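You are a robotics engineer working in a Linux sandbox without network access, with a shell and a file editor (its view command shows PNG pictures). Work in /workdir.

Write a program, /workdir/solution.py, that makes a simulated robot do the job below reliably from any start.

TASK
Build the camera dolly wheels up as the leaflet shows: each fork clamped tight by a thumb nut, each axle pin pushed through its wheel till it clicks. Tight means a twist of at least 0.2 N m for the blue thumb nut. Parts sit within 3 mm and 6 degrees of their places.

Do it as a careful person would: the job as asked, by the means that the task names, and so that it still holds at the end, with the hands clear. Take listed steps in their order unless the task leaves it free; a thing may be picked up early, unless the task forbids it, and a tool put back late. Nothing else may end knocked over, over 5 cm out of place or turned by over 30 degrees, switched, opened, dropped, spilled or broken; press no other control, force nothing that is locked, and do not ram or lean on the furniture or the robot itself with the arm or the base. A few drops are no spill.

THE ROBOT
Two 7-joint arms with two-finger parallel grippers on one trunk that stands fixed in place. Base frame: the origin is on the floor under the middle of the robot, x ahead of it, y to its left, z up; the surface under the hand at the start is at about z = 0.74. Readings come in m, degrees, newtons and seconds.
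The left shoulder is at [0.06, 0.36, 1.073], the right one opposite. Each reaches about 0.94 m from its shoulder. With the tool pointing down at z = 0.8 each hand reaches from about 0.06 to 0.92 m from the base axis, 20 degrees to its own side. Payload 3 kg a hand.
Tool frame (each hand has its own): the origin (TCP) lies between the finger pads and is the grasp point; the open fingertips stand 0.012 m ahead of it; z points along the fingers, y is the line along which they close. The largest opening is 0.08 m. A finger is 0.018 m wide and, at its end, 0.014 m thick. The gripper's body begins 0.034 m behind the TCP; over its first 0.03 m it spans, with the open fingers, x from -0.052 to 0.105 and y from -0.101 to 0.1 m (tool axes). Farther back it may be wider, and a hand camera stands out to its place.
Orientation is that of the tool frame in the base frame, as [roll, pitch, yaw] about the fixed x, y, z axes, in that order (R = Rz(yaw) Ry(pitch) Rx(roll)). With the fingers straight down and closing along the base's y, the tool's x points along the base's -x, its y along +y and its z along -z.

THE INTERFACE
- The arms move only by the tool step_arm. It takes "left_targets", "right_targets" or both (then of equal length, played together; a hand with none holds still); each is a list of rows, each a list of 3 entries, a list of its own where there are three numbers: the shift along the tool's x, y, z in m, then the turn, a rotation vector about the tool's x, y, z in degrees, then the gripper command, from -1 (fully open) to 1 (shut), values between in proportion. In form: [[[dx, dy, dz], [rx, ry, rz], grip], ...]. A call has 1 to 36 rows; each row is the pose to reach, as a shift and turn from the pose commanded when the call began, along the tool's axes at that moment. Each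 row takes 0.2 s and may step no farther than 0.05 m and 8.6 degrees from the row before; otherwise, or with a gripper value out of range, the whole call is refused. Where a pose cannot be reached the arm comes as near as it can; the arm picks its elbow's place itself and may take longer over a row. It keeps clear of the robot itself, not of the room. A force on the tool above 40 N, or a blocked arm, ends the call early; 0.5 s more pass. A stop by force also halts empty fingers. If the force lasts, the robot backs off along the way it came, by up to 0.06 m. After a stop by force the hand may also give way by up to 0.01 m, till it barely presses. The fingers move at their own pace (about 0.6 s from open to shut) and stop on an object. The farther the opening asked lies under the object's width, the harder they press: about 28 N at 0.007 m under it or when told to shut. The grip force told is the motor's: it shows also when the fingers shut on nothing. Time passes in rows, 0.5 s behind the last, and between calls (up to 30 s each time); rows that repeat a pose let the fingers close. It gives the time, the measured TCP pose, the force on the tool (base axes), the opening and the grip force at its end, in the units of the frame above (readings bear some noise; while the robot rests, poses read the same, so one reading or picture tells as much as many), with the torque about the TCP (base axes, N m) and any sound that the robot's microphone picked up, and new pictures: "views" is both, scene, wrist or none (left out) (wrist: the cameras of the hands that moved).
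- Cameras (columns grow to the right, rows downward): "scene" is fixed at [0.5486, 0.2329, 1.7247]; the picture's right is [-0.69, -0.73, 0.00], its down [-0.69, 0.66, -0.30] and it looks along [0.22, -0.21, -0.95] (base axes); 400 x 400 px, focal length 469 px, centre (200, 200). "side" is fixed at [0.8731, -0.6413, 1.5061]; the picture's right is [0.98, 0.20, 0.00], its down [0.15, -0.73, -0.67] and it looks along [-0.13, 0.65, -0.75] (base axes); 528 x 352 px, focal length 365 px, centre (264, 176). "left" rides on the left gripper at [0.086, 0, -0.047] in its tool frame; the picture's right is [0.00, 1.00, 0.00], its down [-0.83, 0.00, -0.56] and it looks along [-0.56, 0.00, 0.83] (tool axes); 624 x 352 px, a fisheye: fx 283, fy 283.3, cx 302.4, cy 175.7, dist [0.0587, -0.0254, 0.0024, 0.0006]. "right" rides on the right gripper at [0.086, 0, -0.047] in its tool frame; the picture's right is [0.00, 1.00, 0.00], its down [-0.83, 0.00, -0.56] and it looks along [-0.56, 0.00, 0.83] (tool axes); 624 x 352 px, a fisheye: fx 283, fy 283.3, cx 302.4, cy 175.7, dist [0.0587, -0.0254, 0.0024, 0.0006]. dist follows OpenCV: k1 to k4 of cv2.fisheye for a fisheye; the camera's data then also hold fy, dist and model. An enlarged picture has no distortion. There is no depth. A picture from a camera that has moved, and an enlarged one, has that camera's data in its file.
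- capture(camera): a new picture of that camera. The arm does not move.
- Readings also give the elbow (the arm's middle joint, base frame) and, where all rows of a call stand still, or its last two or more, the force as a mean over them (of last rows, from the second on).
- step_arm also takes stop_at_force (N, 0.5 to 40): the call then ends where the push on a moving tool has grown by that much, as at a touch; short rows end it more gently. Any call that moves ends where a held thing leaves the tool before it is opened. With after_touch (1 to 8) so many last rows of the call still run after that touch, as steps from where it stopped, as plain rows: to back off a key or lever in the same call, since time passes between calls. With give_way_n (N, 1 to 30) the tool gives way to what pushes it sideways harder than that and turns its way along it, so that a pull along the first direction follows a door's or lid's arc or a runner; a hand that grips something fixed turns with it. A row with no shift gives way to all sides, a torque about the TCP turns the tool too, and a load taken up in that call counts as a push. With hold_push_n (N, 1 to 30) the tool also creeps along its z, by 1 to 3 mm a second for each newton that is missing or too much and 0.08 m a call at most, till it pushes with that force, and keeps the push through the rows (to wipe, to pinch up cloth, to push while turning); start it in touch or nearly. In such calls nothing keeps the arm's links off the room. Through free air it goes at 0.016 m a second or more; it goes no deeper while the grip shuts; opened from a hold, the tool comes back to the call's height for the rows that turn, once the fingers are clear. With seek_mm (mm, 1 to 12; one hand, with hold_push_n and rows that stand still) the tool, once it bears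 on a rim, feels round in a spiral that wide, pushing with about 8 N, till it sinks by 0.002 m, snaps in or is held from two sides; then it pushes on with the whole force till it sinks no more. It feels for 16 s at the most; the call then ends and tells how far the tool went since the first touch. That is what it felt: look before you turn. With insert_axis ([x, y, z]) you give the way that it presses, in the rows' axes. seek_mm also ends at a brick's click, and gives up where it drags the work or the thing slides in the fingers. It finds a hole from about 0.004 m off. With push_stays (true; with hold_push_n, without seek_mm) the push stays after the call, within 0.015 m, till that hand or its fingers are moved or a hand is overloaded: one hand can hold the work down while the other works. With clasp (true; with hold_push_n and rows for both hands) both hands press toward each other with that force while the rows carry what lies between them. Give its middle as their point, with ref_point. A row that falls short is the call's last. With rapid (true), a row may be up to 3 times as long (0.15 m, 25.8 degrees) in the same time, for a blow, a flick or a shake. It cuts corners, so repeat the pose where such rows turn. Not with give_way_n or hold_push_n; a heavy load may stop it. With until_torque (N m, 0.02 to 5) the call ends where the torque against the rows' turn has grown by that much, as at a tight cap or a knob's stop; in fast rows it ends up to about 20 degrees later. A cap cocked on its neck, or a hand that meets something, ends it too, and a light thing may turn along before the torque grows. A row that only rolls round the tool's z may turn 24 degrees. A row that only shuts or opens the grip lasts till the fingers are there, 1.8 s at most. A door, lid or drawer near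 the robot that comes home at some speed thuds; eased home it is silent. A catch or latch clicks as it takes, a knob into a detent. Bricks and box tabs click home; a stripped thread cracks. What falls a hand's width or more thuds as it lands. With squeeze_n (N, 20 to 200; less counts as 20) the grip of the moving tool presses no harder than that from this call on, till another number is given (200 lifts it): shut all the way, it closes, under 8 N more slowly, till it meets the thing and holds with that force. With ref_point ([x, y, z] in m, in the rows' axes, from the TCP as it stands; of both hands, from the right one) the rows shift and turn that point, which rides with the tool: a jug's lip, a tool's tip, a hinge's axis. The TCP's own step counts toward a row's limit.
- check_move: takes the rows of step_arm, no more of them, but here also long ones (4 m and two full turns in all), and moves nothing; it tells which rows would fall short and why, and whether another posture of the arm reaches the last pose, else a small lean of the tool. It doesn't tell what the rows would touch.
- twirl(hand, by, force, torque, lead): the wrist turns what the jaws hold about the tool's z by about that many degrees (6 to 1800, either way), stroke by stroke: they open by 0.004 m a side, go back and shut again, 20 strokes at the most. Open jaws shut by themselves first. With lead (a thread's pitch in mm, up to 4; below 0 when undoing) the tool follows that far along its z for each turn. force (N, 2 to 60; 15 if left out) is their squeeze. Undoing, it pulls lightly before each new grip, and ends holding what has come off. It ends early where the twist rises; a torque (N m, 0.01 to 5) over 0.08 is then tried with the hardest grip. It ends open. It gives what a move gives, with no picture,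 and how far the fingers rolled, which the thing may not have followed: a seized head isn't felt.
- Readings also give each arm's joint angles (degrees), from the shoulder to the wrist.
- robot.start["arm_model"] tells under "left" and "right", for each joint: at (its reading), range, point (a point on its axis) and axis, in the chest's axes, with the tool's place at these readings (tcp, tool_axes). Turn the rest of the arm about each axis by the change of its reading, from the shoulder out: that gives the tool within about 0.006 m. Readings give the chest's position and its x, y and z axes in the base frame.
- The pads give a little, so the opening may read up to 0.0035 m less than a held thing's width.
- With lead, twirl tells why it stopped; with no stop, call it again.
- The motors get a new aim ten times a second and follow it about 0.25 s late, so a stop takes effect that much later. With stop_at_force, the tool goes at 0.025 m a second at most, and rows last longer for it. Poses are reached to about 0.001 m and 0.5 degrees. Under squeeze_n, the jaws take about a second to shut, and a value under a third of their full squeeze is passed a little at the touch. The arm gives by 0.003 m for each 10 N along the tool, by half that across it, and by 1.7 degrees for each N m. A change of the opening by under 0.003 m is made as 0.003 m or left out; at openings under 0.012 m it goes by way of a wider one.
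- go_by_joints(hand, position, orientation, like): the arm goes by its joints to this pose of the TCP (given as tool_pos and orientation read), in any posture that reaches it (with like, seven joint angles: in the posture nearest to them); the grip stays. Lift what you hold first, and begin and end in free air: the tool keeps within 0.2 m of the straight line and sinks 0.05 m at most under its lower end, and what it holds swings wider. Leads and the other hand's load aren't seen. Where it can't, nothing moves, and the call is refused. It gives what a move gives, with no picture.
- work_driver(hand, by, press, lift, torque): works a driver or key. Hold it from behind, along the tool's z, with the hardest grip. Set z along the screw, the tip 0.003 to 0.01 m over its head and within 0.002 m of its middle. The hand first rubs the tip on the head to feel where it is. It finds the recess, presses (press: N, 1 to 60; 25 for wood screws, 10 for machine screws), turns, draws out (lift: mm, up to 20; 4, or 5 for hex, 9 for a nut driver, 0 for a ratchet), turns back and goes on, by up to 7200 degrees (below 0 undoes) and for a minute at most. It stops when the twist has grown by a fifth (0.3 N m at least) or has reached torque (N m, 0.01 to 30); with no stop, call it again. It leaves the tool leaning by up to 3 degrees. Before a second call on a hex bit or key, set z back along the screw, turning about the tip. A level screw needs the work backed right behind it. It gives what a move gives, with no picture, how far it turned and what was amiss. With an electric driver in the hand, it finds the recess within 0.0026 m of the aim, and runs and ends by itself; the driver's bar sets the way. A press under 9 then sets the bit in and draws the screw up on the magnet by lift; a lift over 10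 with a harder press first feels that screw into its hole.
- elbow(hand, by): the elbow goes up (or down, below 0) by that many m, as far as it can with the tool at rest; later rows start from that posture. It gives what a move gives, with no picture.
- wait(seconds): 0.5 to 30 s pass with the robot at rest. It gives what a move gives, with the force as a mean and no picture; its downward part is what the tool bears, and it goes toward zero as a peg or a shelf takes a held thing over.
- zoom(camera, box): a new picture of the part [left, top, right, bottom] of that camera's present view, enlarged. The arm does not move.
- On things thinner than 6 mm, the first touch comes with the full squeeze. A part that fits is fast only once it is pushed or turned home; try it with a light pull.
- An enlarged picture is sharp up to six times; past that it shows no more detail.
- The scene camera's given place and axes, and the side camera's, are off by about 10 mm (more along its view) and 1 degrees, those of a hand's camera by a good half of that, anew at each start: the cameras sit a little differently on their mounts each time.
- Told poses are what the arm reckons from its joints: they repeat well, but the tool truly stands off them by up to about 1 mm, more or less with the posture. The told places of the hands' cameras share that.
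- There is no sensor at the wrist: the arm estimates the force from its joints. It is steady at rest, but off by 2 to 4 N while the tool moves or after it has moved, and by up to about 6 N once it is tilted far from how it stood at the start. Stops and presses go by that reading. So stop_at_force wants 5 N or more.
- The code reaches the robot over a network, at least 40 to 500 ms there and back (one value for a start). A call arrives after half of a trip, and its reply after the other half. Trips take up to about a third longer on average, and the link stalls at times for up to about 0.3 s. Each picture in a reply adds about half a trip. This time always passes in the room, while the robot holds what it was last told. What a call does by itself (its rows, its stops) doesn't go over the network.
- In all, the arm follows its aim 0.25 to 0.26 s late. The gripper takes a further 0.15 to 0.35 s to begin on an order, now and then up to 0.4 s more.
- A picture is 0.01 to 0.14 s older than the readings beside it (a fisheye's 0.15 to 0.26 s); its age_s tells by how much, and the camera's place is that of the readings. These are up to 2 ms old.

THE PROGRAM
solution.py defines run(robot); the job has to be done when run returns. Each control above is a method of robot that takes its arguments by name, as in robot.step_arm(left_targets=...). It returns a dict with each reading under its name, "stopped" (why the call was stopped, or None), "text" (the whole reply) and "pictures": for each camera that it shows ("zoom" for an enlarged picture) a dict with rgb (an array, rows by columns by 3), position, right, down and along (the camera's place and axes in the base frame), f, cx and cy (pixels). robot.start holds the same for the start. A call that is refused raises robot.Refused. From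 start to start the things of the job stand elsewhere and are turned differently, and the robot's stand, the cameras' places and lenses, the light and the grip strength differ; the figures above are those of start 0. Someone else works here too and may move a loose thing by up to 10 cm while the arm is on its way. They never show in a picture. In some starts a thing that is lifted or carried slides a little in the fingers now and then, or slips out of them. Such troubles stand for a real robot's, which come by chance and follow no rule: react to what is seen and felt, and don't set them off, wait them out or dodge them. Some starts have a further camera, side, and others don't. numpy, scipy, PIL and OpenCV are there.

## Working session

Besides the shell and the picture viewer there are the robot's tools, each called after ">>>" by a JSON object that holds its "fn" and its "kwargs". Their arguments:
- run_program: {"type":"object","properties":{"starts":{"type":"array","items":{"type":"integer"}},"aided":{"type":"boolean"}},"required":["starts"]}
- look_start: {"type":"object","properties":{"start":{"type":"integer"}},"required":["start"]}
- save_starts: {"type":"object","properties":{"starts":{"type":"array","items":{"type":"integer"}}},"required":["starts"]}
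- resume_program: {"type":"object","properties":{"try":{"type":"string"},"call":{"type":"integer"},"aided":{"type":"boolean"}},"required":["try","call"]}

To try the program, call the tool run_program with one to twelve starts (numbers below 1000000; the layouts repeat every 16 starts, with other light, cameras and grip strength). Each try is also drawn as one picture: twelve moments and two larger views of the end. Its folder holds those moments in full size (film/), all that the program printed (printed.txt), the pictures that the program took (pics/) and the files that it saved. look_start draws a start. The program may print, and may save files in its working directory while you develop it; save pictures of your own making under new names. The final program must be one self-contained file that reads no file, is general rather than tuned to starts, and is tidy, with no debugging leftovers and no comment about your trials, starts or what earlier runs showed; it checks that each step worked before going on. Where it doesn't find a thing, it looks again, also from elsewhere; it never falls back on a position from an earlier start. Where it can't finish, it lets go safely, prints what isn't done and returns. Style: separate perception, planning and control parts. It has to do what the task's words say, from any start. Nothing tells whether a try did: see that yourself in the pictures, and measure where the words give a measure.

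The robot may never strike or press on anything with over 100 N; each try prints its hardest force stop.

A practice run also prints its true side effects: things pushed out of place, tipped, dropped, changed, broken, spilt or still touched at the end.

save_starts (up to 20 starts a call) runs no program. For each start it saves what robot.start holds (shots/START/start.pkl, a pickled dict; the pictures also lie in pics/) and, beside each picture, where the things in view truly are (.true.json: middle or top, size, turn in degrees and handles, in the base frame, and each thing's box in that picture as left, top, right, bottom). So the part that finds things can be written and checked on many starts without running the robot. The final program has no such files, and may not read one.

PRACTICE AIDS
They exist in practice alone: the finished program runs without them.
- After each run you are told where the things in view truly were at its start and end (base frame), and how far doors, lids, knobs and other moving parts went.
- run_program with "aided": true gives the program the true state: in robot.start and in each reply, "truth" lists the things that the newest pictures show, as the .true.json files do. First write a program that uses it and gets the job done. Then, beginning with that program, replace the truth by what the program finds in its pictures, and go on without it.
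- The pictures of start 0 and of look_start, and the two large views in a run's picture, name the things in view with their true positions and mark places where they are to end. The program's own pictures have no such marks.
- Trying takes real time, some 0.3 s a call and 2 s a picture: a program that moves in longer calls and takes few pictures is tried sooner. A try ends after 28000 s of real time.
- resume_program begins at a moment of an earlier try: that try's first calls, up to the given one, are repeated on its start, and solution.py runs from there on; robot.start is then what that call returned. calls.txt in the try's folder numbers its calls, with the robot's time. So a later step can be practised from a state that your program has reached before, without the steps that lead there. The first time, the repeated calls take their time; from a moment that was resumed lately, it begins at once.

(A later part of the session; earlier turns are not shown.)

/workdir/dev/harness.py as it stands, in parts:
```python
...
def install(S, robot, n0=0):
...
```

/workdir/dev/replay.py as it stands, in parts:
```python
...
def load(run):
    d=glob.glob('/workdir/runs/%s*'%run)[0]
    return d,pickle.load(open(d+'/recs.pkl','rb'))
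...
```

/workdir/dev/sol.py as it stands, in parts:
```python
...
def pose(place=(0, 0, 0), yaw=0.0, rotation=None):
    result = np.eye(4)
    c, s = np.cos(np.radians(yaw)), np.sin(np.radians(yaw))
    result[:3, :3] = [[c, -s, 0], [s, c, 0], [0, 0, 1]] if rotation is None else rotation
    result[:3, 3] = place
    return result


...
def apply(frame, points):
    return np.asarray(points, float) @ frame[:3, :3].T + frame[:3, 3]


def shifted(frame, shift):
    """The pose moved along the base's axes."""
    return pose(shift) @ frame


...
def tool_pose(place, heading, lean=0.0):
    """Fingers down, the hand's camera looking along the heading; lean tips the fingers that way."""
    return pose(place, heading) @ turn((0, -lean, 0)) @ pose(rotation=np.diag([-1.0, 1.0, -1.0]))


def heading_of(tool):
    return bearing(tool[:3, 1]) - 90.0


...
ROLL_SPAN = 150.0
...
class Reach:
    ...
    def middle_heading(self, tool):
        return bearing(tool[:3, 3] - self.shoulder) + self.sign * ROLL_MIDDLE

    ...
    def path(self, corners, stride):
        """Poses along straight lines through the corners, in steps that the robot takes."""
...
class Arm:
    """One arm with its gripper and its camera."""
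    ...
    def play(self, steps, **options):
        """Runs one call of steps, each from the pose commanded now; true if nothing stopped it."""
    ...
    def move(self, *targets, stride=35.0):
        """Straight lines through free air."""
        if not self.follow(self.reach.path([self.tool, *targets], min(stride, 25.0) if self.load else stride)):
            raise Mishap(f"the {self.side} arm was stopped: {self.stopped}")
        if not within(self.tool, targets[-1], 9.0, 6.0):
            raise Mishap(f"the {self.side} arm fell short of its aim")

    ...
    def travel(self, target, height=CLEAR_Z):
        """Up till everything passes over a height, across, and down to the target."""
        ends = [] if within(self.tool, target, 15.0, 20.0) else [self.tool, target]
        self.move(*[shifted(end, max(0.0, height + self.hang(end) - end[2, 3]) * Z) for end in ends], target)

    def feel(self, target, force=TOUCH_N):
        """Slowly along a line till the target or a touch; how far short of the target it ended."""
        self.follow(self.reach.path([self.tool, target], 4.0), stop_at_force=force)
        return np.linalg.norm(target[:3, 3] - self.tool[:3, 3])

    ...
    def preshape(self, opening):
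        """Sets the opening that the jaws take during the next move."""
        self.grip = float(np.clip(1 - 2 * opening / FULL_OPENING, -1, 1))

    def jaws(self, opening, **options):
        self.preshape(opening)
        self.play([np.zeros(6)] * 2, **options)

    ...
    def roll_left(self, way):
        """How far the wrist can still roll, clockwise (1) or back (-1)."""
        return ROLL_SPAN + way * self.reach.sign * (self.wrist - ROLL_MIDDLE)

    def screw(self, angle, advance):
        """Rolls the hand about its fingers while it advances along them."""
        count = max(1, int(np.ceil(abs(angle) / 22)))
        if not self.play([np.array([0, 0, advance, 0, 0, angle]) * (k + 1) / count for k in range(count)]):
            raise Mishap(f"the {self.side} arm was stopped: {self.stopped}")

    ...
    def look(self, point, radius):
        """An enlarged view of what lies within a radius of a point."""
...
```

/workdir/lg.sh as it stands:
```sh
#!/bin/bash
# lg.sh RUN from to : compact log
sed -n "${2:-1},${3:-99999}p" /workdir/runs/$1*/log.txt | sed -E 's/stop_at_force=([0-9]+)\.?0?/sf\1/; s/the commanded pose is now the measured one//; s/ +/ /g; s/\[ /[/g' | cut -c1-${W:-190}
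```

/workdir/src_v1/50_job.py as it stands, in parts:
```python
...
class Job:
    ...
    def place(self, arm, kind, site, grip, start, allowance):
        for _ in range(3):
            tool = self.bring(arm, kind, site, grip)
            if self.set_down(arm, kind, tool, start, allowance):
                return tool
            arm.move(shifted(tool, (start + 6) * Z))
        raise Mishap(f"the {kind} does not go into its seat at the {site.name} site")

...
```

```bash
cd /workdir; W=200 ./lg.sh 018 | grep -vE "w3[23]\.[0-9]/0 j7 (7[0-9]|6[0-9])" 
```

```text
 307.6 #141 l 20 [609.8 -3.2 835.3] hd-8/0 F [0.9 -0.1 0.5] Tz -0.1 w35.0/0 j7 22.8 
 310.4 #142 l 11 [606.2 -14.7 806.3] hd65/0 F [0.2 0.8 0.7] Tz -0.07 w35.0/0 j7 88.2 
 310.4 #142 TRUTH start [([0.607, -0.015, 0.768], 40.0, {'tilt': 0, 'foot_top_z': [0.76, 0.776]})] [-79.0] hd 65.5
 311.6 #143 l 2 [606.1 -14.7 801.7] hd65/0 F [-0.1 -0.3 0.7] Tz -0.06 w35.0/0 j7 88.5 
 313.8 #144 l 8 sf8 [605.9 -14.4 775.2] hd65/0 F [0.4 -0.6 0.6] Tz 0.01 w35.0/0 j7 88.0 
 315.4 #145 l 2 [605.7 -14.9 775.1] hd65/0 F [0.7 -1.1 -0.4] Tz -0.04 w25.0/21 j7 87.6 
 315.4 #145 TRUTH gripped [([0.606, -0.014, 0.768], 41.0, {'tilt': 0, 'foot_top_z': [0.76, 0.776]})] [-79.0] hd 65.4
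 318.8 #146 l 13 [606. -15. 774.2] hd143/0 F [2.2 -0.2 0.3] Tz -0.02 w25.0/21 j7 -159.3 
 318.8 #146 TRUTH stroke 0 [([0.606, -0.015, 0.767], 118.0, {'tilt': 0, 'foot_top_z': [0.759, 0.775]})] [-79.0] hd -217.1
 320.1 #147 l 2 [606. -15. 774.2] hd143/0 F [1.2 -0.7 0.3] Tz 0.0 w32.0/0 j7 -159.2 
 324.9 #149 l 2 [606. -14.6 774.5] hd47/0 F [0.9 -0.7 -0.2] Tz 0.06 w25.0/20 j7 71.8 
 328.1 #150 l 13 [605.3 -14.4 773.7] hd140/0 F [-0.2 0.1 -0.2] Tz 0.1 w25.0/21 j7 -162.0 
 328.1 #150 TRUTH stroke 1 [([0.606, -0.015, 0.766], -148.0, {'tilt': 0, 'foot_top_z': [0.758, 0.774]})] [-79.0] hd -219.8
 329.6 #151 l 2 [605.3 -14.4 773.6] hd140/0 F [0. 0.2 -0.3] Tz 0.13 w32.0/0 j7 -161.9 
 334.2 #153 l 2 [605.7 -14.6 774.6] hd47/0 F [0.2 0.1 0. ] Tz 0.17 w25.0/21 j7 71.8 
 337.4 #154 l 13 [605.5 -14.5 774. ] hd140/0 F [0.5 1. 0.8] Tz -0.01 w25.0/21 j7 -161.2 
 337.4 #154 TRUTH stroke 2 [([0.606, -0.015, 0.765], -54.0, {'tilt': 0, 'foot_top_z': [0.757, 0.773]})] [-79.0] hd -219.6
 338.9 #155 l 2 [605.5 -14.6 773.9] hd140/0 F [0.6 0.4 0.7] Tz 0.01 w33.0/0 j7 -161.2 
 343.5 #157 l 2 [605.8 -14.4 774.7] hd47/0 F [1.1 0.2 0.3] Tz 0.0 w25.0/21 j7 71.6 
 346.7 #158 l 13 [605.4 -14.4 773.9] hd140/0 F [0.8 -0.3 1.1] Tz -0.11 w25.0/21 j7 -161.8 
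 346.7 #158 TRUTH stroke 3 [([0.605, -0.015, 0.764], 39.0, {'tilt': 0, 'foot_top_z': [0.756, 0.772]})] [-79.0] hd -220.1
 348.1 #159 l 2 [605.4 -14.3 773.9] hd140/0 F [0.7 0.7 1.1] Tz -0.11 w32.0/0 j7 -161.7 
 352.7 #161 l 2 [605.8 -14.7 774.6] hd47/0 F [0.6 0.1 0.4] Tz 0.08 w25.0/22 j7 71.6 
 356.0 #162 l 13 [605.3 -14.5 773.8] hd140/0 F [0.4 2. 0.4] Tz -0.12 w25.0/21 j7 -161.5 
 356.0 #162 TRUTH stroke 4 [([0.605, -0.015, 0.763], 131.0, {'tilt': 0, 'foot_top_z': [0.755, 0.771]})] [-79.0] hd -220.0
 357.6 #163 l 2 [605.3 -14.6 773.9] hd140/0 F [0.4 0.8 0.4] Tz -0.14 w32.0/0 j7 -161.5 
 362.2 #165 l 2 [605.8 -14.6 774.7] hd46/0 F [-0.1 -0.2 0.5] Tz 0.03 w25.0/21 j7 71.9 
 365.4 #166 l 13 [605.1 -14.5 773.9] hd139/0 F [-2.9 2.4 -1.1] Tz -0.11 w25.0/20 j7 -162.1 
 365.4 #166 TRUTH stroke 5 [([0.605, -0.015, 0.762], -136.0, {'tilt': 0, 'foot_top_z': [0.754, 0.77]})] [-79.0] hd -220.6
 367.4 #167 l 2 [605.1 -14.6 773.9] hd139/0 F [-0.2 -0.6 -0.7] Tz -0.04 w32.0/0 j7 -162.2 
 371.9 #169 l 2 [605.6 -15. 774.2] hd47/0 F [-1. 1.1 -0.4] Tz 0.06 w25.3/21 j7 72.7 
 375.1 #170 l 13 [605.2 -14.8 773.3] hd139/0 F [-1.2 -0.2 0.6] Tz -0.05 w25.3/22 j7 -162.4 
 375.1 #170 TRUTH stroke 6 [([0.605, -0.015, 0.761], -44.0, {'tilt': 0, 'foot_top_z': [0.753, 0.769]})] [-79.0] hd -221.0
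 376.5 #171 l 2 [605.2 -14.8 773.3] hd139/0 F [-0.3 -0.7 0.4] Tz -0.03 w32.3/0 j7 -162.2 
 380.9 #173 l 2 [605.7 -15. 774.9] hd47/0 F [0.4 0.3 1.4] Tz -0.11 w25.3/21 j7 73.1 
 384.1 #174 l 13 [605.8 -14.2 773.8] hd138/0 F [-0.2 -0.6 0. ] Tz 0.02 w25.0/21 j7 -162.8 
 384.1 #174 TRUTH stroke 7 [([0.605, -0.014, 0.761], -111.0, {'tilt': 0, 'foot_top_z': [0.753, 0.769]})] [-80.0] hd -221.9
 385.7 #175 l 2 [605.8 -14.2 773.8] hd138/0 F [0.6 -0.6 -0.6] Tz -0.01 w33.0/0 j7 -162.8 
 390.3 #177 l 2 [605.6 -14.2 774.7] hd46/1 F [-2.3 1.7 1.3] Tz 0.05 w25.0/21 j7 72.4 
 393.5 #178 l 13 [606.3 -14.2 774.1] hd139/0 F [1.4 3.7 0.8] Tz 0.1 w24.8/21 j7 -162.3 
 393.5 #178 TRUTH stroke 8 [([0.606, -0.014, 0.761], -115.0, {'tilt': 0, 'foot_top_z': [0.753, 0.769]})] [-80.0] hd -221.2
 394.8 #179 l 2 [605.6 -15. 774. ] hd139/0 F [0.1 1. -0.1] Tz -0.02 w32.8/0 j7 -162.3 
 399.4 #181 l 2 [605.6 -14.6 774.6] hd46/0 F [-0.5 0.2 1.2] Tz -0.02 w25.0/21 j7 72.1 
 402.6 #182 l 13 [606. -13.8 774. ] hd139/0 F [1.5 3.4 0.2] Tz 0.02 w25.0/21 j7 -161.8 
 402.6 #182 TRUTH stroke 9 [([0.606, -0.014, 0.761], -115.0, {'tilt': 0, 'foot_top_z': [0.753, 0.769]})] [-80.0] hd -221.0
 404.5 #183 l 2 [605.4 -14.7 774. ] hd139/0 F [0.2 0.7 -1. ] Tz -0.11 w33.0/0 j7 -161.9 
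 409.0 #185 l 2 [605.4 -14.9 774.7] hd46/0 F [-2.6 1.8 1.2] Tz 0.02 w24.8/21 j7 71.8 
 412.2 #186 l 13 [606.3 -14.4 773.9] hd139/0 F [1.7 0.4 0. ] Tz 0.2 w25.0/21 j7 -162.0 
 412.2 #186 TRUTH stroke 10 [([0.606, -0.014, 0.761], -116.0, {'tilt': 0, 'foot_top_z': [0.753, 0.769]})] [-81.0] hd -221.1
 413.8 #187 l 2 [606.1 -14.8 773.9] hd139/0 F [-0.2 -0.3 -0.2] Tz 0.03 w33.0/0 j7 -162.0 
 418.4 #189 l 2 [605.6 -14.8 775.3] hd46/0 F [-3. 2.3 3.7] Tz 0.0 w24.5/21 j7 72.9 
 418.4 #189 TRUTH after [([0.606, -0.014, 0.761], -116.0, {'tilt': 0, 'foot_top_z': [0.753, 0.769]})] [-81.0] hd 46.1
 422.3 #192 l 2 [605.6 -14.6 776.7] hd46/0 F [1.3 0.1 0. ] Tz -0.19 w24.5/21 j7 73.0 
 423.3 #193 l 2 [605.6 -14.7 776.7] hd46/0 F [-1.3 1.6 3.6] Tz -0.08 w24.5/21 j7 73.0 
 424.3 #194 l 2 [605.7 -14.7 776.7] hd46/0 F [-2.2 2. 6.4] Tz -0.11 w24.5/21 j7 73.0 
 425.4 #195 l 2 [605.7 -14.7 776.6] hd46/0 F [-3. 2.9 9.3] Tz -0.13 w24.5/22 j7 73.0 
 426.4 #196 l 2 [605.8 -14.7 776.5] hd46/0 F [-3.1 3. 10.6] Tz -0.1 w24.5/21 j7 73.0 
 427.4 #197 l 2 [605.8 -14.9 775.5] hd46/0 F [-4.6 3.9 12.4] Tz -0.09 w24.5/21 j7 73.0 
 428.4 #198 l 2 [605.8 -14.9 775.4] hd46/0 F [-5.5 4.5 16.1] Tz -0.11 w24.5/21 j7 73.0 
 429.4 #199 l 2 [605.8 -14.9 775.3] hd46/0 F [-9.8 7. 21.1] Tz -0.06 w24.5/20 j7 73.0 
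 430.4 #200 l 2 [605.8 -15. 775.2] hd46/0 F [-7.4 6. 21.9] Tz -0.11 w24.5/21 j7 73.0 
 431.4 #201 l 2 [605.9 -15. 775.2] hd46/0 F [-11.9 8.5 26.8] Tz -0.1 w24.5/22 j7 73.0 
 432.4 #202 l 2 [605.9 -15. 775.2] hd46/0 F [-9.2 7.2 25.9] Tz -0.1 w24.5/21 j7 73.0 
```

```bash
cd /workdir && cat > dev/exp1.py <<'E'
import sys,pickle; sys.path.insert(0,'/workdir/dev')
import numpy as np, harness, sol as S
from sol import *
def run(robot):
    robot.start.setdefault('pictures',{}); robot.start['pictures'].setdefault('left',pickle.load(open('/workdir/shots/0/start.pkl','rb'))['pictures']['left'])
    r,done=harness.install(S,robot,140); L=S.L
    arm=Arm(r,'left'); place=np.array([605.7,-14.6,774.2])
    def truth(tag):
        rep=robot.capture(camera='left')
        T=rep['truth']; T=T['things'] if isinstance(T,dict) else T
        L('TRUTH',tag,[(t['centre'],t['yaw']) for t in T if 'nut' in t['name'] and abs(t['centre'][1]+.015)<.03 and abs(t['centre'][0]-.606)<.03],[t['yaw'] for t in T if 'deck' in t['name']],'hd %.1f'%heading_of(arm.tool))
    tool=tool_pose(place,arm.reach.middle_heading(pose(place))+ROLL_SPAN-5)
    arm.preshape(33.5); arm.travel(tool@pose(-32*Z))
    arm.move(tool@pose(-28*Z)); arm.feel(tool); arm.jaws(0)
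    for k in range(7):
        arm.screw(arm.roll_left(1),1.0)
        arm.jaws(32.5); arm.screw(-arm.roll_left(-1),-1.0)
        if k<6: arm.jaws(0)
    truth('down')
    def trial(tag,tau,z,shut=True,span=24,step=3):
        arm.move(tool_pose((*place[:2],753.1+z),20))
        if shut: arm.jaws(0)
        h=heading_of(arm.tool)
        arm.play([np.array([0,0,0,0,0,a]) for a in np.arange(step,span+.1,step)],until_torque=tau)
        L('TRIAL',tag,'z',z,'tau',tau,'stop' if arm.stopped else 'none','turned %.1f'%(h-heading_of(arm.tool)))
        if shut: arm.jaws(33)
    for tau in(.05,.05,.08,.08,.11,.11,.14,.14): trial('free',tau,21,False)
    for k in range(4): trial('seat',.15,21); truth('seat')
    for z in(21,15):
        for tau in(.15,.2,.25,.3,.35,.2,.25,.3): trial('grip',tau,z)
        truth('z%d'%z)
    done()
E
```

```text
(no output)
```

>>> {"fn": "resume_program", "kwargs": {"try": "017_start32", "call": 140, "aided": true}}

```text
start 32: the program ran to its end; ended at 526 s after 135 calls; force stops 0; side effects: dolly fork is still touched; picture: runs/019_start32/film.png
truly, at the start (base frame, m): dolly deck middle [0.801, -0.048, 0.75], turned -111.0 degrees; wheel fork middle [0.615, 0.029, 0.761], turned 96.0 degrees; dolly wheel middle [0.864, 0.289, 0.771], turned -153.0 degrees; wheel fork middle [0.62, 0.159, 0.761], turned 80.0 degrees; dolly wheel middle [0.886, 0.244, 0.771], turned -153.0 degrees; wheel fork middle [0.605, -0.089, 0.761], turned -111.0 degrees; dolly wheel middle [0.858, -0.282, 0.771], turned -153.0 degrees; wheel fork middle [0.624, -0.21, 0.761], turned -105.0 degrees; dolly wheel middle [0.881, -0.326, 0.771], turned -153.0 degrees; blue thumb nut middle [0.699, 0.16, 0.748], turned -117.0 degrees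; axle pin middle [0.775, 0.221, 0.756], turned -125.0 degrees; blue thumb nut middle [0.687, 0.239, 0.748], turned -118.0 degrees; axle pin middle [0.813, 0.239, 0.756], turned -125.0 degrees; blue thumb nut middle [0.653, -0.375, 0.748], turned -97.0 degrees; axle pin middle [0.774, -0.358, 0.756], turned -124.0 degrees; blue thumb nut middle [0.666, -0.294, 0.748], turned -106.0 degrees
truly, at the end (base frame, m): dolly deck middle [0.675, -0.051, 0.75], turned -80.0 degrees; wheel fork middle [0.602, 0.016, 0.769], turned -75.0 degrees; dolly wheel middle [0.864, 0.289, 0.771], turned -153.0 degrees; wheel fork middle [0.721, 0.036, 0.769], turned 100.0 degrees; dolly wheel middle [0.886, 0.244, 0.771], turned -153.0 degrees; wheel fork middle [0.63, -0.139, 0.769], turned -79.0 degrees; dolly wheel middle [0.858, -0.282, 0.771], turned -153.0 degrees; wheel fork middle [0.748, -0.117, 0.769], turned -80.0 degrees; dolly wheel middle [0.881, -0.326, 0.771], turned -153.0 degrees; blue thumb nut middle [0.699, 0.16, 0.748], turned -117.0 degrees; axle pin middle [0.775, 0.221, 0.756], turned -125.0 degrees; blue thumb nut middle [0.607, -0.012, 0.761], turned -111.0 degrees; axle pin middle [0.813, 0.239, 0.756], turned -125.0 degrees; blue thumb nut middle [0.653, -0.375, 0.748], turned -97.0 degrees; axle pin middle [0.774, -0.358, 0.756], turned -124.0 degrees; blue thumb nut middle [0.666, -0.294, 0.748], turned -106.0 degrees
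```

```bash
cd /workdir; W=200 ./lg.sh 019 | grep -E "TRUTH|TRIAL"; W=220 ./lg.sh 019 | tail -42
```

```text
 377.3 #172 TRUTH down [([0.606, -0.014, 0.761], -49.0)] [-79.0] hd 46.6
 380.7 #174 TRIAL free z 21 tau 0.05 stop turned 11.1
 384.4 #176 TRIAL free z 21 tau 0.05 stop turned 24.1
 387.7 #178 TRIAL free z 21 tau 0.08 stop turned 10.1
 390.2 #180 TRIAL free z 21 tau 0.08 stop turned 5.8
 393.4 #182 TRIAL free z 21 tau 0.11 none turned 24.2
 396.7 #184 TRIAL free z 21 tau 0.11 stop turned 13.2
 400.1 #186 TRIAL free z 21 tau 0.14 none turned 24.0
 404.2 #188 TRIAL free z 21 tau 0.14 none turned 24.2
 409.0 #191 TRIAL seat z 21 tau 0.15 none turned 24.1
 410.4 #192 TRUTH seat [([0.606, -0.014, 0.761], -73.0)] [-79.0] hd -3.8
 416.1 #195 TRIAL seat z 21 tau 0.15 stop turned 22.1
 417.3 #196 TRUTH seat [([0.606, -0.014, 0.761], -95.0)] [-79.0] hd -2.0
 421.5 #199 TRIAL seat z 21 tau 0.15 stop turned 6.1
 423.2 #200 TRUTH seat [([0.606, -0.014, 0.761], -100.0)] [-79.0] hd 14.2
 426.9 #203 TRIAL seat z 21 tau 0.15 stop turned 3.1
 428.3 #204 TRUTH seat [([0.606, -0.014, 0.761], -105.0)] [-79.0] hd 17.0
 431.8 #207 TRIAL grip z 21 tau 0.15 stop turned 1.8
 436.7 #211 TRIAL grip z 21 tau 0.2 stop turned 5.8
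 442.0 #215 TRIAL grip z 21 tau 0.25 stop turned 6.8
 448.0 #219 TRIAL grip z 21 tau 0.3 none turned 23.6
 455.4 #223 TRIAL grip z 21 tau 0.35 none turned 24.1
 463.0 #227 TRIAL grip z 21 tau 0.2 none turned 23.9
 470.9 #231 TRIAL grip z 21 tau 0.25 none turned 24.0
 477.0 #235 TRIAL grip z 21 tau 0.3 stop turned 13.4
 478.2 #236 TRUTH z21 [([0.606, -0.014, 0.761], -110.0)] [-79.0] hd 6.9
 483.6 #239 TRIAL grip z 15 tau 0.15 none turned 24.1
 489.1 #243 TRIAL grip z 15 tau 0.2 stop turned 9.1
 494.3 #247 TRIAL grip z 15 tau 0.25 stop turned 5.2
 499.7 #251 TRIAL grip z 15 tau 0.3 stop turned 11.7
 506.5 #255 TRIAL grip z 15 tau 0.35 none turned 24.1
 512.2 #259 TRIAL grip z 15 tau 0.2 stop turned 9.7
 517.8 #263 TRIAL grip z 15 tau 0.25 stop turned 10.2
 524.1 #267 TRIAL grip z 15 tau 0.3 stop turned 10.7
 525.5 #268 TRUTH z15 [([0.607, -0.012, 0.761], -111.0)] [-80.0] hd 9.5
 479.6 #237 l 3 [605.9 -15.6 769. ] hd20/0 F [1.1 -1.1 2.3] Tz -0.02 w32.0/0 j7 50.9 
 481.0 #238 l 2 [605. -14.9 768.5] hd20/0 F [0.6 -0.5 0.4] Tz 0.03 w25.5/21 j7 51.0 
 483.6 #239 l 8 until_torque=0.15 [605.5 -14.5 768.4] hd-4/0 F [2.3 -0.9 0. ] Tz -0.07 w25.0/21 j7 30.2 
 483.6 #239 TRIAL grip z 15 tau 0.15 none turned 24.1
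 484.8 #240 l 2 [605.5 -14.8 768.6] hd-4/0 F [0. -0.4 0. ] Tz 0.05 w32.5/0 j7 30.3 
 486.2 #241 l 4 [606.3 -14.8 767.7] hd20/0 F [2.8 -1.6 -0.6] Tz -0.09 w32.0/0 j7 50.6 
 487.6 #242 l 2 [605.6 -13.6 767.4] hd20/0 F [1.5 2.2 0.2] Tz 0.0 w25.5/21 j7 50.6 
 489.1 #243 l 8 until_torque=0.2 [605.2 -13.6 767.2] hd11/0 F [1.6 1.7 -0.2] Tz -0.09 w25.0/21 j7 42.9 stopped in row 5 (left hand): the torque grew by the amount asked; 
 489.1 #243 TRIAL grip z 15 tau 0.2 stop turned 9.1
 490.5 #244 l 2 [605.1 -13.8 767.2] hd11/0 F [0.2 0.8 -1.6] Tz 0.08 w33.0/0 j7 43.0 
 491.7 #245 l 3 [605.8 -14.6 768. ] hd20/0 F [0. -0.3 0.8] Tz -0.22 w33.0/0 j7 50.5 
 493.1 #246 l 2 [605.6 -13.8 767.9] hd20/0 F [-1.2 3.6 2. ] Tz -0.32 w25.5/21 j7 50.4 
 494.3 #247 l 8 until_torque=0.25 [604.8 -13.8 767.9] hd15/0 F [-2.3 2.9 1.6] Tz -0.31 w25.3/21 j7 46.1 stopped in row 3 (left hand): the torque grew by the amount asked; 
 494.3 #247 TRIAL grip z 15 tau 0.25 stop turned 5.2
 495.5 #248 l 2 [604.8 -14.1 768. ] hd15/0 F [1. -0.2 -0.9] Tz -0.19 w33.0/0 j7 46.6 
 496.5 #249 l 2 [606.1 -14.3 768.2] hd20/0 F [1.2 0. 0.7] Tz -0.1 w33.0/0 j7 50.5 
 497.9 #250 l 2 [605.7 -13.9 767.8] hd20/0 F [-0.7 3.4 0.1] Tz -0.13 w25.3/21 j7 50.5 
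 499.7 #251 l 8 until_torque=0.3 [605.7 -13.7 767.7] hd8/0 F [0.7 0.5 -0.3] Tz -0.12 w25.0/21 j7 40.5 stopped in row 5 (left hand): the torque grew by the amount asked; 
 499.7 #251 TRIAL grip z 15 tau 0.3 stop turned 11.7
 500.9 #252 l 2 [605.7 -14.1 767.9] hd8/0 F [-0.2 -0.3 -0.4] Tz -0.07 w32.5/0 j7 40.6 
 502.1 #253 l 3 [605.6 -14.4 768.3] hd20/0 F [0.9 0.7 0.6] Tz -0.15 w32.5/0 j7 51.2 
 503.5 #254 l 2 [605.5 -14. 768.1] hd20/0 F [0. 0.8 0.6] Tz -0.08 w25.3/21 j7 51.1 
 506.5 #255 l 8 until_torque=0.35 [605.6 -13.5 768.1] hd-4/0 F [-1.1 1.8 0.6] Tz 0.01 w25.0/22 j7 30.2 
 506.5 #255 TRIAL grip z 15 tau 0.35 none turned 24.1
 507.9 #256 l 2 [605.4 -14.5 768.6] hd-4/0 F [-0.4 -2.3 0.8] Tz -0.01 w32.3/0 j7 30.3 
 509.3 #257 l 4 [606.5 -14.6 767.9] hd20/0 F [1.5 -1.2 2.1] Tz -0.21 w32.5/0 j7 51.2 
 510.7 #258 l 2 [605.7 -13.7 767.5] hd20/0 F [-1. 1.7 -1.3] Tz -0.11 w25.5/21 j7 50.8 
 512.2 #259 l 8 until_torque=0.2 [606. -13.4 767.5] hd10/0 F [-0.9 1.3 1.8] Tz -0.2 w25.0/21 j7 42.7 stopped in row 5 (left hand): the torque grew by the amount asked; 
 512.2 #259 TRIAL grip z 15 tau 0.2 stop turned 9.7
 513.6 #260 l 2 [606.1 -13.5 767.4] hd11/0 F [1. -0.3 -0.2] Tz -0.03 w33.0/0 j7 42.9 
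 514.8 #261 l 3 [605.1 -14.5 768.4] hd20/0 F [0. 1.1 0.6] Tz 0.02 w33.0/0 j7 50.9 
 516.2 #262 l 2 [605.2 -13.9 768.2] hd20/0 F [-0.1 2.3 0.3] Tz -0.04 w25.5/21 j7 50.8 
 517.8 #263 l 8 until_torque=0.25 [605.7 -13.4 768. ] hd10/0 F [0.8 0.7 0.5] Tz -0.16 w25.0/21 j7 41.9 stopped in row 5 (left hand): the torque grew by the amount asked; 
 517.8 #263 TRIAL grip z 15 tau 0.25 stop turned 10.2
 519.2 #264 l 2 [605.6 -14. 768.4] hd10/0 F [-1.2 -1.4 0.7] Tz -0.07 w32.5/0 j7 42.1 
 520.4 #265 l 3 [606.3 -14.3 768.8] hd20/0 F [2.8 -1.4 2.3] Tz -0.27 w32.3/0 j7 51.2 
 521.8 #266 l 2 [605.6 -13.5 768.4] hd20/0 F [-1.9 0.5 3.8] Tz -0.14 w25.5/21 j7 50.9 
 524.1 #267 l 8 until_torque=0.3 [605.4 -13.2 768.3] hd9/0 F [-0.5 1.3 0.6] Tz -0.21 w25.0/21 j7 41.8 stopped in row 5 (left hand): the torque grew by the amount asked; 
 524.1 #267 TRIAL grip z 15 tau 0.3 stop turned 10.7
 525.5 #268 l 2 [605.3 -13.6 768.4] hd9/0 F [0.2 -2.1 0. ] Tz -0.06 w32.8/0 j7 41.9 
 525.5 #268 TRUTH z15 [([0.607, -0.012, 0.761], -111.0)] [-80.0] hd 9.5
 525.5 #268 END real 447s pics 0
```

```bash
cd /workdir && cat > dev/exp2.py <<'E'
import sys,pickle; sys.path.insert(0,'/workdir/dev')
import numpy as np, harness, sol as S, cv2
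from sol import *
def run(robot):
    r,done=harness.install(S,robot); L=S.L
    a,b=Arm(r,'left'),Arm(r,'right')
    b.move(tool_pose((600,-60,900),0)) 
    # left camera looks at the inner face of the right hand's far finger
    for heading,lean,d in((-60,55,150),(-120,55,150)):
        p=apply(b.tool,(0,-40,0)); t=tool_pose((0,0,0),heading,lean+25); t=shifted(t,p-apply(t@a.mount,(d+60)*Z)); L(t[:3,3])
        try: a.move(t)
        except Mishap as e: L(e)
        a.look(p,25); 
    b.look(apply(b.tool,(0,-42,0)),18); b.look(apply(b.tool,(0,42,0)),18)
    done()
E
cat > solution.py <<'E'
import sys; sys.path.insert(0,'/workdir/dev')
from exp2 import run
E
python3 - <<'E'
import cv2,numpy as np
ims=[]
for f,box in (('runs/017_start36/ov/054.png',(90,430,250,590)),('runs/017_start36/ov/054.png',(440,430,600,590)),('runs/017_start35/ov/032.png',(90,430,250,590)),('runs/017_start35/ov/032.png',(440,430,600,590)),('runs/017_start35/ov/062.png',(0,450,160,610)),('runs/017_start35/ov/062.png',(464,450,624,610))):
    im=cv2.imread('/workdir/'+f)[box[1]:box[3],box[0]:box[2]].astype(float)
    im=(255*(im/255)**0.45).astype(np.uint8); ims.append(cv2.resize(im,None,fx=3,fy=3,interpolation=cv2.INTER_CUBIC))
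cv2.imwrite('/workdir/m1.png',np.vstack([np.hstack(ims[0::2]),np.hstack(ims[1::2])]))
E
```

```text
(no output)
```

View /workdir/m1.png

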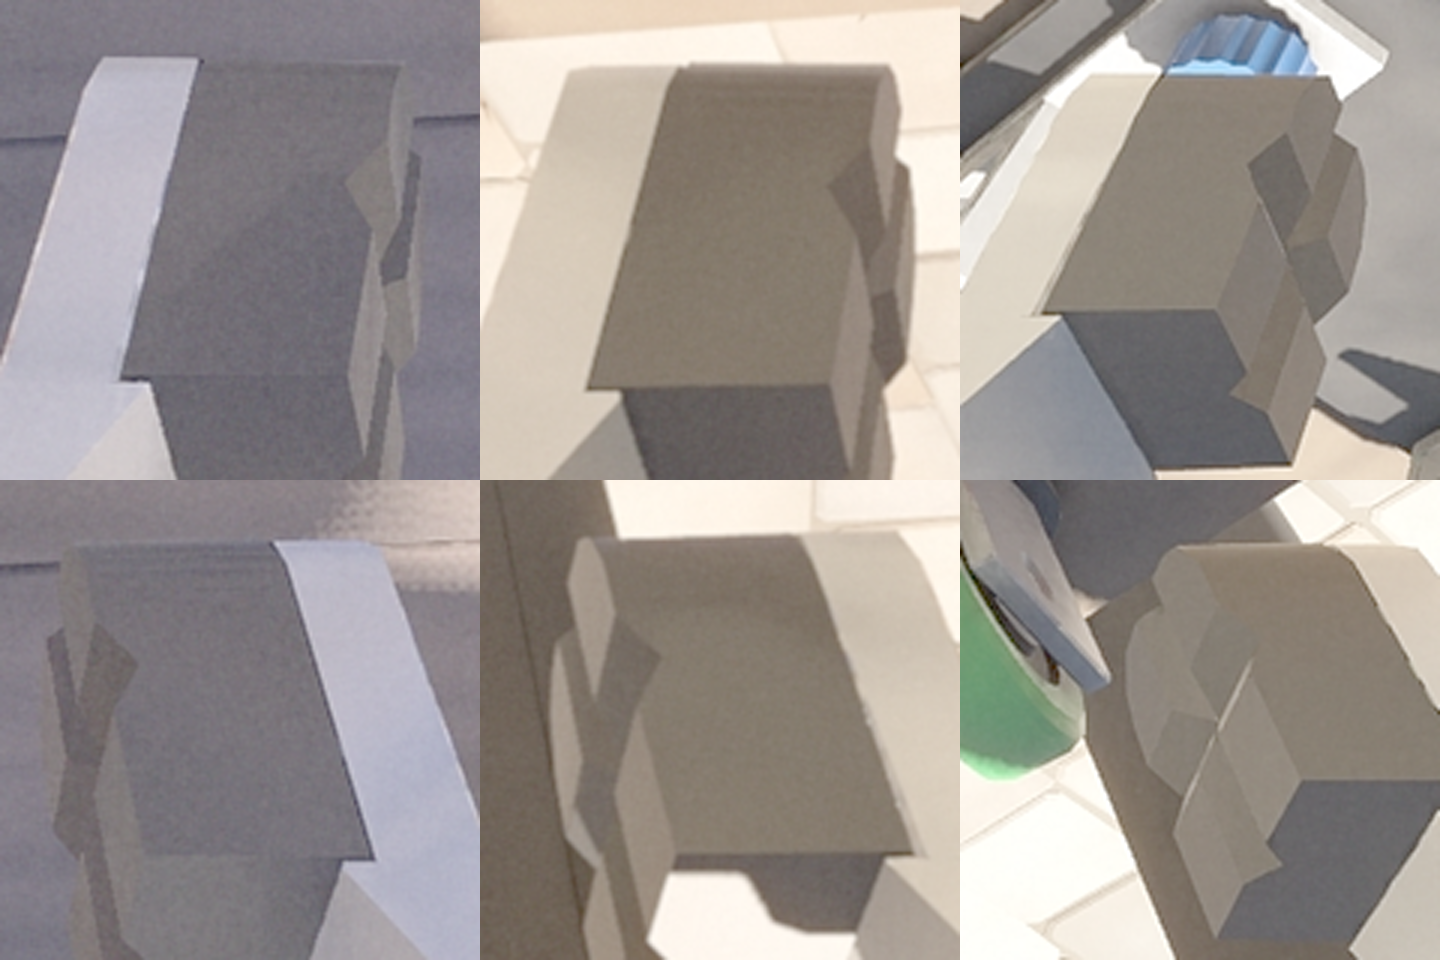

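```bash
cd /workdir && W=150 ./lg.sh 017_start35 $(grep -n "#123 along" runs/017_start35/log.txt | cut -d: -f1) $(( $(grep -n "#123 along" runs/017_start35/log.txt | cut -d: -f1) + 14)); cat > dev/exp1.py <<'E'
import sys,pickle; sys.path.insert(0,'/workdir/dev')
import numpy as np, harness, sol as S
from sol import *
def run(robot):
    robot.start.setdefault('pictures',{}); robot.start['pictures'].setdefault('left',pickle.load(open('/workdir/shots/0/start.pkl','rb'))['pictures']['left'])
    r,done=harness.install(S,robot,123); L=S.L
    arm=Arm(r,'left'); place=np.array([627.4,29.2,774.2])
    def truth(tag):
        rep=robot.capture(camera='left')
        T=rep['truth']; T=T['things'] if isinstance(T,dict) else T
        near=lambda t,d:np.linalg.norm(np.array(t['centre'][:2])*1000-place[:2])<d
        L('TRUTH',tag,[(t['centre'],t['yaw']) for t in T if 'nut' in t['name'] and near(t,30)],'deck',[t['yaw'] for t in T if 'deck' in t['name']],'fork',[t['yaw'] for t in T if 'fork' in t['name'] and near(t,45)],'hd %.1f'%heading_of(arm.tool))
    tool=tool_pose(place,arm.reach.middle_heading(pose(place))+ROLL_SPAN-5)
    arm.preshape(33.5); arm.travel(tool@pose(-32*Z)); arm.jaws(33.5,squeeze_n=20)
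    arm.move(tool@pose(-28*Z)); arm.feel(tool)
    def strokes(n,tag=None):
        for k in range(n):
            arm.jaws(0); arm.screw(arm.roll_left(1),1.0); arm.jaws(32.5)
            if tag: truth(tag)
            arm.screw(-arm.roll_left(-1),-1.0)
    strokes(6); strokes(4,'sq20')
    def scan(tag,taus,z=21,shut=True,a=5):
        for tau in taus:
            arm.move(tool_pose((*place[:2],753.1+z),0))
            if shut: arm.jaws(0); place[:2]=arm.tool[:2,3]
            h=heading_of(arm.tool)
            arm.play([np.array([0,0,0,0,0,x]) for x in (a,a,a)],until_torque=tau)
            L('TRIAL',tag,'z',z,'tau',tau,'stop' if arm.stopped else 'none','turned %.1f'%(h-heading_of(arm.tool)),arm.squeeze)
            if shut: arm.jaws(33)
    scan('free',(.04,.04,.07,.07,.1,.1),shut=False)
    scan('sq20',(.12,.16,.2,.24,.28)*2); truth('scan20')
    arm.jaws(33,squeeze_n=30); arm.screw(-arm.roll_left(-1),0); strokes(2,'sq30')
    arm.jaws(33,squeeze_n=200); strokes(3,'full')
    scan('full',(.25,.3,.35,.4,.45,.5,.6)*2); truth('scanfull')
    scan('full',(.3,.35,.4,.45,.5,.6),z=15); truth('deep')
    arm.move(tool_pose((*place[:2],773),0)); arm.jaws(33,squeeze_n=20); arm.jaws(0)
    for k in range(8):
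        arm.play([np.array([0,0,2.0,0,0,0.])]*2)
        if arm.stopped or arm.tool[2,3]<767: break
    done()
E
cat > solution.py <<'E'
import sys; sys.path.insert(0,'/workdir/dev')
from exp1 import run
E
```

```text
 287.1 #123 along_its_way p32 nut 0.00 [-0.1 -0. 6.1 0. -0.1 -0. ]
 292.7 #124 l 20 [619.1 65.5 843.1] hd-22/0 F [0.1 0.6 -2. ] Tz 0.07 w35.0/0 j7 11.3 
 294.1 #125 l 3 [616.5 66.1 842.7] hd-6/0 F [-0.6 -0.4 -0.9] Tz 0.07 w35.0/0 j7 25.9 
 294.1 #126 relocate p33 fork 0.76 [-0.1 -0.3 -0. -0. 0. -0.2] at [627.8 29.6 748. ] 84.1 
 294.1 #126 along_its_way p33 nut 0.79 [0. -0.1 6.6 0.1 0. -0. ]
 294.1 #126 == run_nut_down left near left 6.6
 298.1 #127 l 12 [627.5 29.3 805.5] hd70/0 F [-0.3 -2. 1.2] Tz -0.06 w35.0/0 j7 96.2 
 299.3 #128 l 2 squeeze_n=35 [627.5 29.3 805.6] hd70/0 F [0. -2. 1.4] Tz -0.06 w35.0/0 j7 96.2 
 300.5 #129 l 2 [628. 30.3 802.5] hd70/0 F [-1. -2.2 0.1] Tz -0.07 w35.0/0 j7 95.5 
 303.1 #130 l 9 sf8 [627.9 29.6 773.9] hd70/0 F [0. 0.1 1.8] Tz -0.04 w35.0/0 j7 95.7 
 304.7 #131 l 2 [628. 29.5 774. ] hd70/0 F [0.3 -0.4 1.1] Tz -0.08 w25.1/33 j7 95.7 
 308.3 #132 l 14 [627.8 29.7 773.2] hd139/0 F [-2.2 0.5 0.2] Tz 0.02 w25.1/32 j7 -162.0 
 309.9 #133 l 2 [627.8 29.7 773.3] hd139/0 F [-2.1 0.2 0.2] Tz 0.03 w31.9/0 j7 -161.9 
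 313.4 #134 l 13 [628. 29.6 774.1] hd47/0 F [-1. -1.5 1. ] Tz 0.06 w31.9/0 j7 76.4 
 315.2 #135 l 2 [628. 29.5 774. ] hd46/0 F [-0.8 -0.6 0.7] Tz -0.02 w25.1/32 j7 76.2 
```

>>> {"fn": "resume_program", "kwargs": {"try": "017_start35", "call": 123, "aided": true}}

```text
start 35: the program ran to its end; ended at 677 s after 223 calls; force stops 0; side effects: dolly nut is still touched; picture: runs/020_start35/film.png
truly, at the start (base frame, m): dolly deck middle [0.787, -0.02, 0.75], turned -76.0 degrees; wheel fork middle [0.604, 0.033, 0.761], turned 88.0 degrees; dolly wheel middle [0.919, 0.227, 0.771], turned 168.0 degrees; wheel fork middle [0.618, 0.162, 0.761], turned 98.0 degrees; dolly wheel middle [0.908, 0.178, 0.771], turned 168.0 degrees; wheel fork middle [0.615, -0.099, 0.761], turned -80.0 degrees; dolly wheel middle [0.857, -0.303, 0.771], turned 159.0 degrees; wheel fork middle [0.632, -0.208, 0.761], turned -88.0 degrees; dolly wheel middle [0.839, -0.35, 0.771], turned 159.0 degrees; blue thumb nut middle [0.721, 0.287, 0.748], turned -72.0 degrees; axle pin middle [0.807, 0.231, 0.756], turned -164.0 degrees; blue thumb nut middle [0.697, 0.16, 0.748], turned -85.0 degrees; axle pin middle [0.848, 0.221, 0.756], turned -164.0 degrees; blue thumb nut middle [0.635, -0.362, 0.748], turned -98.0 degrees; axle pin middle [0.744, -0.291, 0.756], turned -172.0 degrees; blue thumb nut middle [0.605, -0.289, 0.748], turned -120.0 degrees
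truly, at the end (base frame, m): dolly deck middle [0.684, -0.025, 0.75], turned -96.0 degrees; wheel fork middle [0.633, 0.06, 0.769], turned -123.0 degrees; dolly wheel middle [0.919, 0.227, 0.771], turned 168.0 degrees; wheel fork middle [0.752, 0.046, 0.769], turned 130.0 degrees; dolly wheel middle [0.908, 0.178, 0.771], turned 168.0 degrees; wheel fork middle [0.616, -0.096, 0.769], turned 177.0 degrees; dolly wheel middle [0.857, -0.303, 0.771], turned 159.0 degrees; wheel fork middle [0.735, -0.109, 0.769], turned 177.0 degrees; dolly wheel middle [0.839, -0.35, 0.771], turned 159.0 degrees; blue thumb nut middle [0.629, 0.032, 0.761], turned -95.0 degrees; axle pin middle [0.807, 0.231, 0.756], turned -164.0 degrees; blue thumb nut middle [0.697, 0.16, 0.748], turned -85.0 degrees; axle pin middle [0.848, 0.221, 0.756], turned -164.0 degrees; blue thumb nut middle [0.635, -0.362, 0.748], turned -98.0 degrees; axle pin middle [0.744, -0.291, 0.756], turned -172.0 degrees; blue thumb nut middle [0.605, -0.289, 0.748], turned -120.0 degrees
```

```bash
cd /workdir; W=200 ./lg.sh 020 | grep -E "TRUTH|TRIAL"; W=220 ./lg.sh 020 | tail -12
```

```text
 370.7 #155 TRUTH sq20 [([0.627, 0.03, 0.761], -33.0)] deck [-95.0] fork [85.0] hd -226.1
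 381.8 #159 TRUTH sq20 [([0.627, 0.03, 0.761], -79.0)] deck [-95.0] fork [-94.0] hd -224.8
 392.8 #163 TRUTH sq20 [([0.627, 0.03, 0.761], -80.0)] deck [-95.0] fork [-94.0] hd -224.7
 403.7 #167 TRUTH sq20 [([0.627, 0.03, 0.761], -80.0)] deck [-95.0] fork [-94.0] hd -225.5
 410.9 #170 TRIAL free z 21 tau 0.04 stop turned 2.3 0.1
 413.6 #172 TRIAL free z 21 tau 0.04 stop turned 5.0 0.0
 416.2 #174 TRIAL free z 21 tau 0.07 none turned 4.9 0.1
 418.8 #176 TRIAL free z 21 tau 0.07 none turned 5.0 0.2
 421.2 #178 TRIAL free z 21 tau 0.1 stop turned 3.7 0.0
 423.8 #180 TRIAL free z 21 tau 0.1 none turned 5.0 0.0
 428.0 #183 TRIAL sq20 z 21 tau 0.12 stop turned 2.9 19.6
 434.6 #187 TRIAL sq20 z 21 tau 0.16 none turned 5.0 19.8
 440.6 #191 TRIAL sq20 z 21 tau 0.2 none turned 4.5 19.5
 446.4 #195 TRIAL sq20 z 21 tau 0.24 stop turned 3.4 21.0
 452.5 #199 TRIAL sq20 z 21 tau 0.28 stop turned 4.4 19.7
 458.6 #203 TRIAL sq20 z 21 tau 0.12 stop turned 4.7 20.0
 464.4 #207 TRIAL sq20 z 21 tau 0.16 stop turned 3.8 20.1
 470.4 #211 TRIAL sq20 z 21 tau 0.2 none turned 4.9 20.3
 476.8 #215 TRIAL sq20 z 21 tau 0.24 none turned 4.8 20.1
 483.2 #219 TRIAL sq20 z 21 tau 0.28 none turned 4.5 19.7
 484.8 #220 TRUTH scan20 [([0.627, 0.03, 0.761], -80.0)] deck [-95.0] fork [-94.0] hd -5.3
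 495.4 #225 TRUTH sq30 [([0.629, 0.03, 0.761], -83.0)] deck [-96.0] fork [-95.0] hd -221.4
 506.1 #229 TRUTH sq30 [([0.628, 0.03, 0.761], -84.0)] deck [-96.0] fork [-95.0] hd -224.4
 517.7 #234 TRUTH full [([0.628, 0.03, 0.761], -92.0)] deck [-96.0] fork [-96.0] hd -224.2
 527.8 #238 TRUTH full [([0.628, 0.03, 0.761], -93.0)] deck [-96.0] fork [-96.0] hd -225.1
 538.3 #242 TRUTH full [([0.629, 0.03, 0.761], -94.0)] deck [-96.0] fork [-95.0] hd -225.4
 547.7 #246 TRIAL full z 21 tau 0.25 none turned 5.2 42.0
 553.0 #250 TRIAL full z 21 tau 0.3 stop turned 1.0 42.2
 559.2 #254 TRIAL full z 21 tau 0.35 none turned 4.7 41.4
 565.0 #258 TRIAL full z 21 tau 0.4 stop turned 4.2 42.2
 570.4 #262 TRIAL full z 21 tau 0.45 none turned 4.8 42.1
 576.6 #266 TRIAL full z 21 tau 0.5 none turned 4.7 41.8
 582.4 #270 TRIAL full z 21 tau 0.6 none turned 4.7 42.4
 588.0 #274 TRIAL full z 21 tau 0.25 stop turned 3.6 42.4
 593.6 #278 TRIAL full z 21 tau 0.3 stop turned 2.9 42.3
 599.0 #282 TRIAL full z 21 tau 0.35 stop turned 2.9 41.7
 605.1 #286 TRIAL full z 21 tau 0.4 none turned 4.7 42.2
 611.1 #290 TRIAL full z 21 tau 0.45 none turned 5.3 41.2
 616.7 #294 TRIAL full z 21 tau 0.5 none turned 4.5 41.6
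 622.9 #298 TRIAL full z 21 tau 0.6 none turned 4.8 42.0
 624.3 #299 TRUTH scanfull [([0.629, 0.03, 0.761], -94.0)] deck [-96.0] fork [-95.0] hd -4.6
 628.6 #302 TRIAL full z 15 tau 0.3 stop turned 3.4 41.7
 634.1 #306 TRIAL full z 15 tau 0.35 stop turned 4.4 42.1
 640.4 #310 TRIAL full z 15 tau 0.4 none turned 4.4 42.0
 646.8 #314 TRIAL full z 15 tau 0.45 none turned 4.7 42.0
 653.1 #318 TRIAL full z 15 tau 0.5 none turned 5.1 42.4
 659.3 #322 TRIAL full z 15 tau 0.6 none turned 4.5 41.4
 661.8 #323 TRUTH deep [([0.629, 0.032, 0.761], -95.0)] deck [-96.0] fork [-92.0] hd -4.8
 663.4 #324 l 2 [631.1 30.8 772.4] hd-0/0 F [-0.1 0.4 -0.8] Tz -0.07 w33.1/0 j7 35.3 
 664.6 #325 l 2 squeeze_n=20 [631. 30.8 772.3] hd-1/0 F [0.1 0.5 -0.9] Tz -0.07 w33.1/0 j7 35.3 
 666.8 #326 l 2 [631. 31.6 771.9] hd-0/0 F [-2.9 3.4 -0.6] Tz -0.12 w25.1/20 j7 35.4 
 668.0 #327 l 2 [631. 31.6 771.9] hd-0/0 F [-5.3 4.9 4. ] Tz -0.05 w25.1/20 j7 35.4 
 669.2 #328 l 2 [631.1 31.6 771.8] hd-0/0 F [-6.6 5.9 7.4] Tz -0.08 w25.1/20 j7 35.4 
 670.4 #329 l 2 [631.2 31.3 771.7] hd-0/0 F [-4.8 4.2 9.1] Tz 0.07 w25.1/20 j7 35.5 
 671.6 #330 l 2 [631.6 31.4 770.1] hd-0/0 F [-5.3 4.4 10.3] Tz 0.03 w25.5/21 j7 35.5 
 672.9 #331 l 2 [631.9 31.3 769.6] hd-0/0 F [-6.4 5.6 13.6] Tz 0.01 w25.5/21 j7 35.5 
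 674.1 #332 l 2 [632. 31.3 769.6] hd-0/0 F [-8.3 6.7 17.7] Tz -0.02 w25.5/21 j7 35.5 
 675.2 #333 l 2 [632. 31.2 769.5] hd-0/0 F [-9.8 7.8 21.8] Tz 0.0 w25.5/21 j7 35.5 
 676.5 #334 l 2 [632.1 31.2 769.5] hd-0/0 F [-11.6 9.2 26. ] Tz -0.01 w25.5/20 j7 35.5 
 676.5 #334 END real 654s pics 0
```

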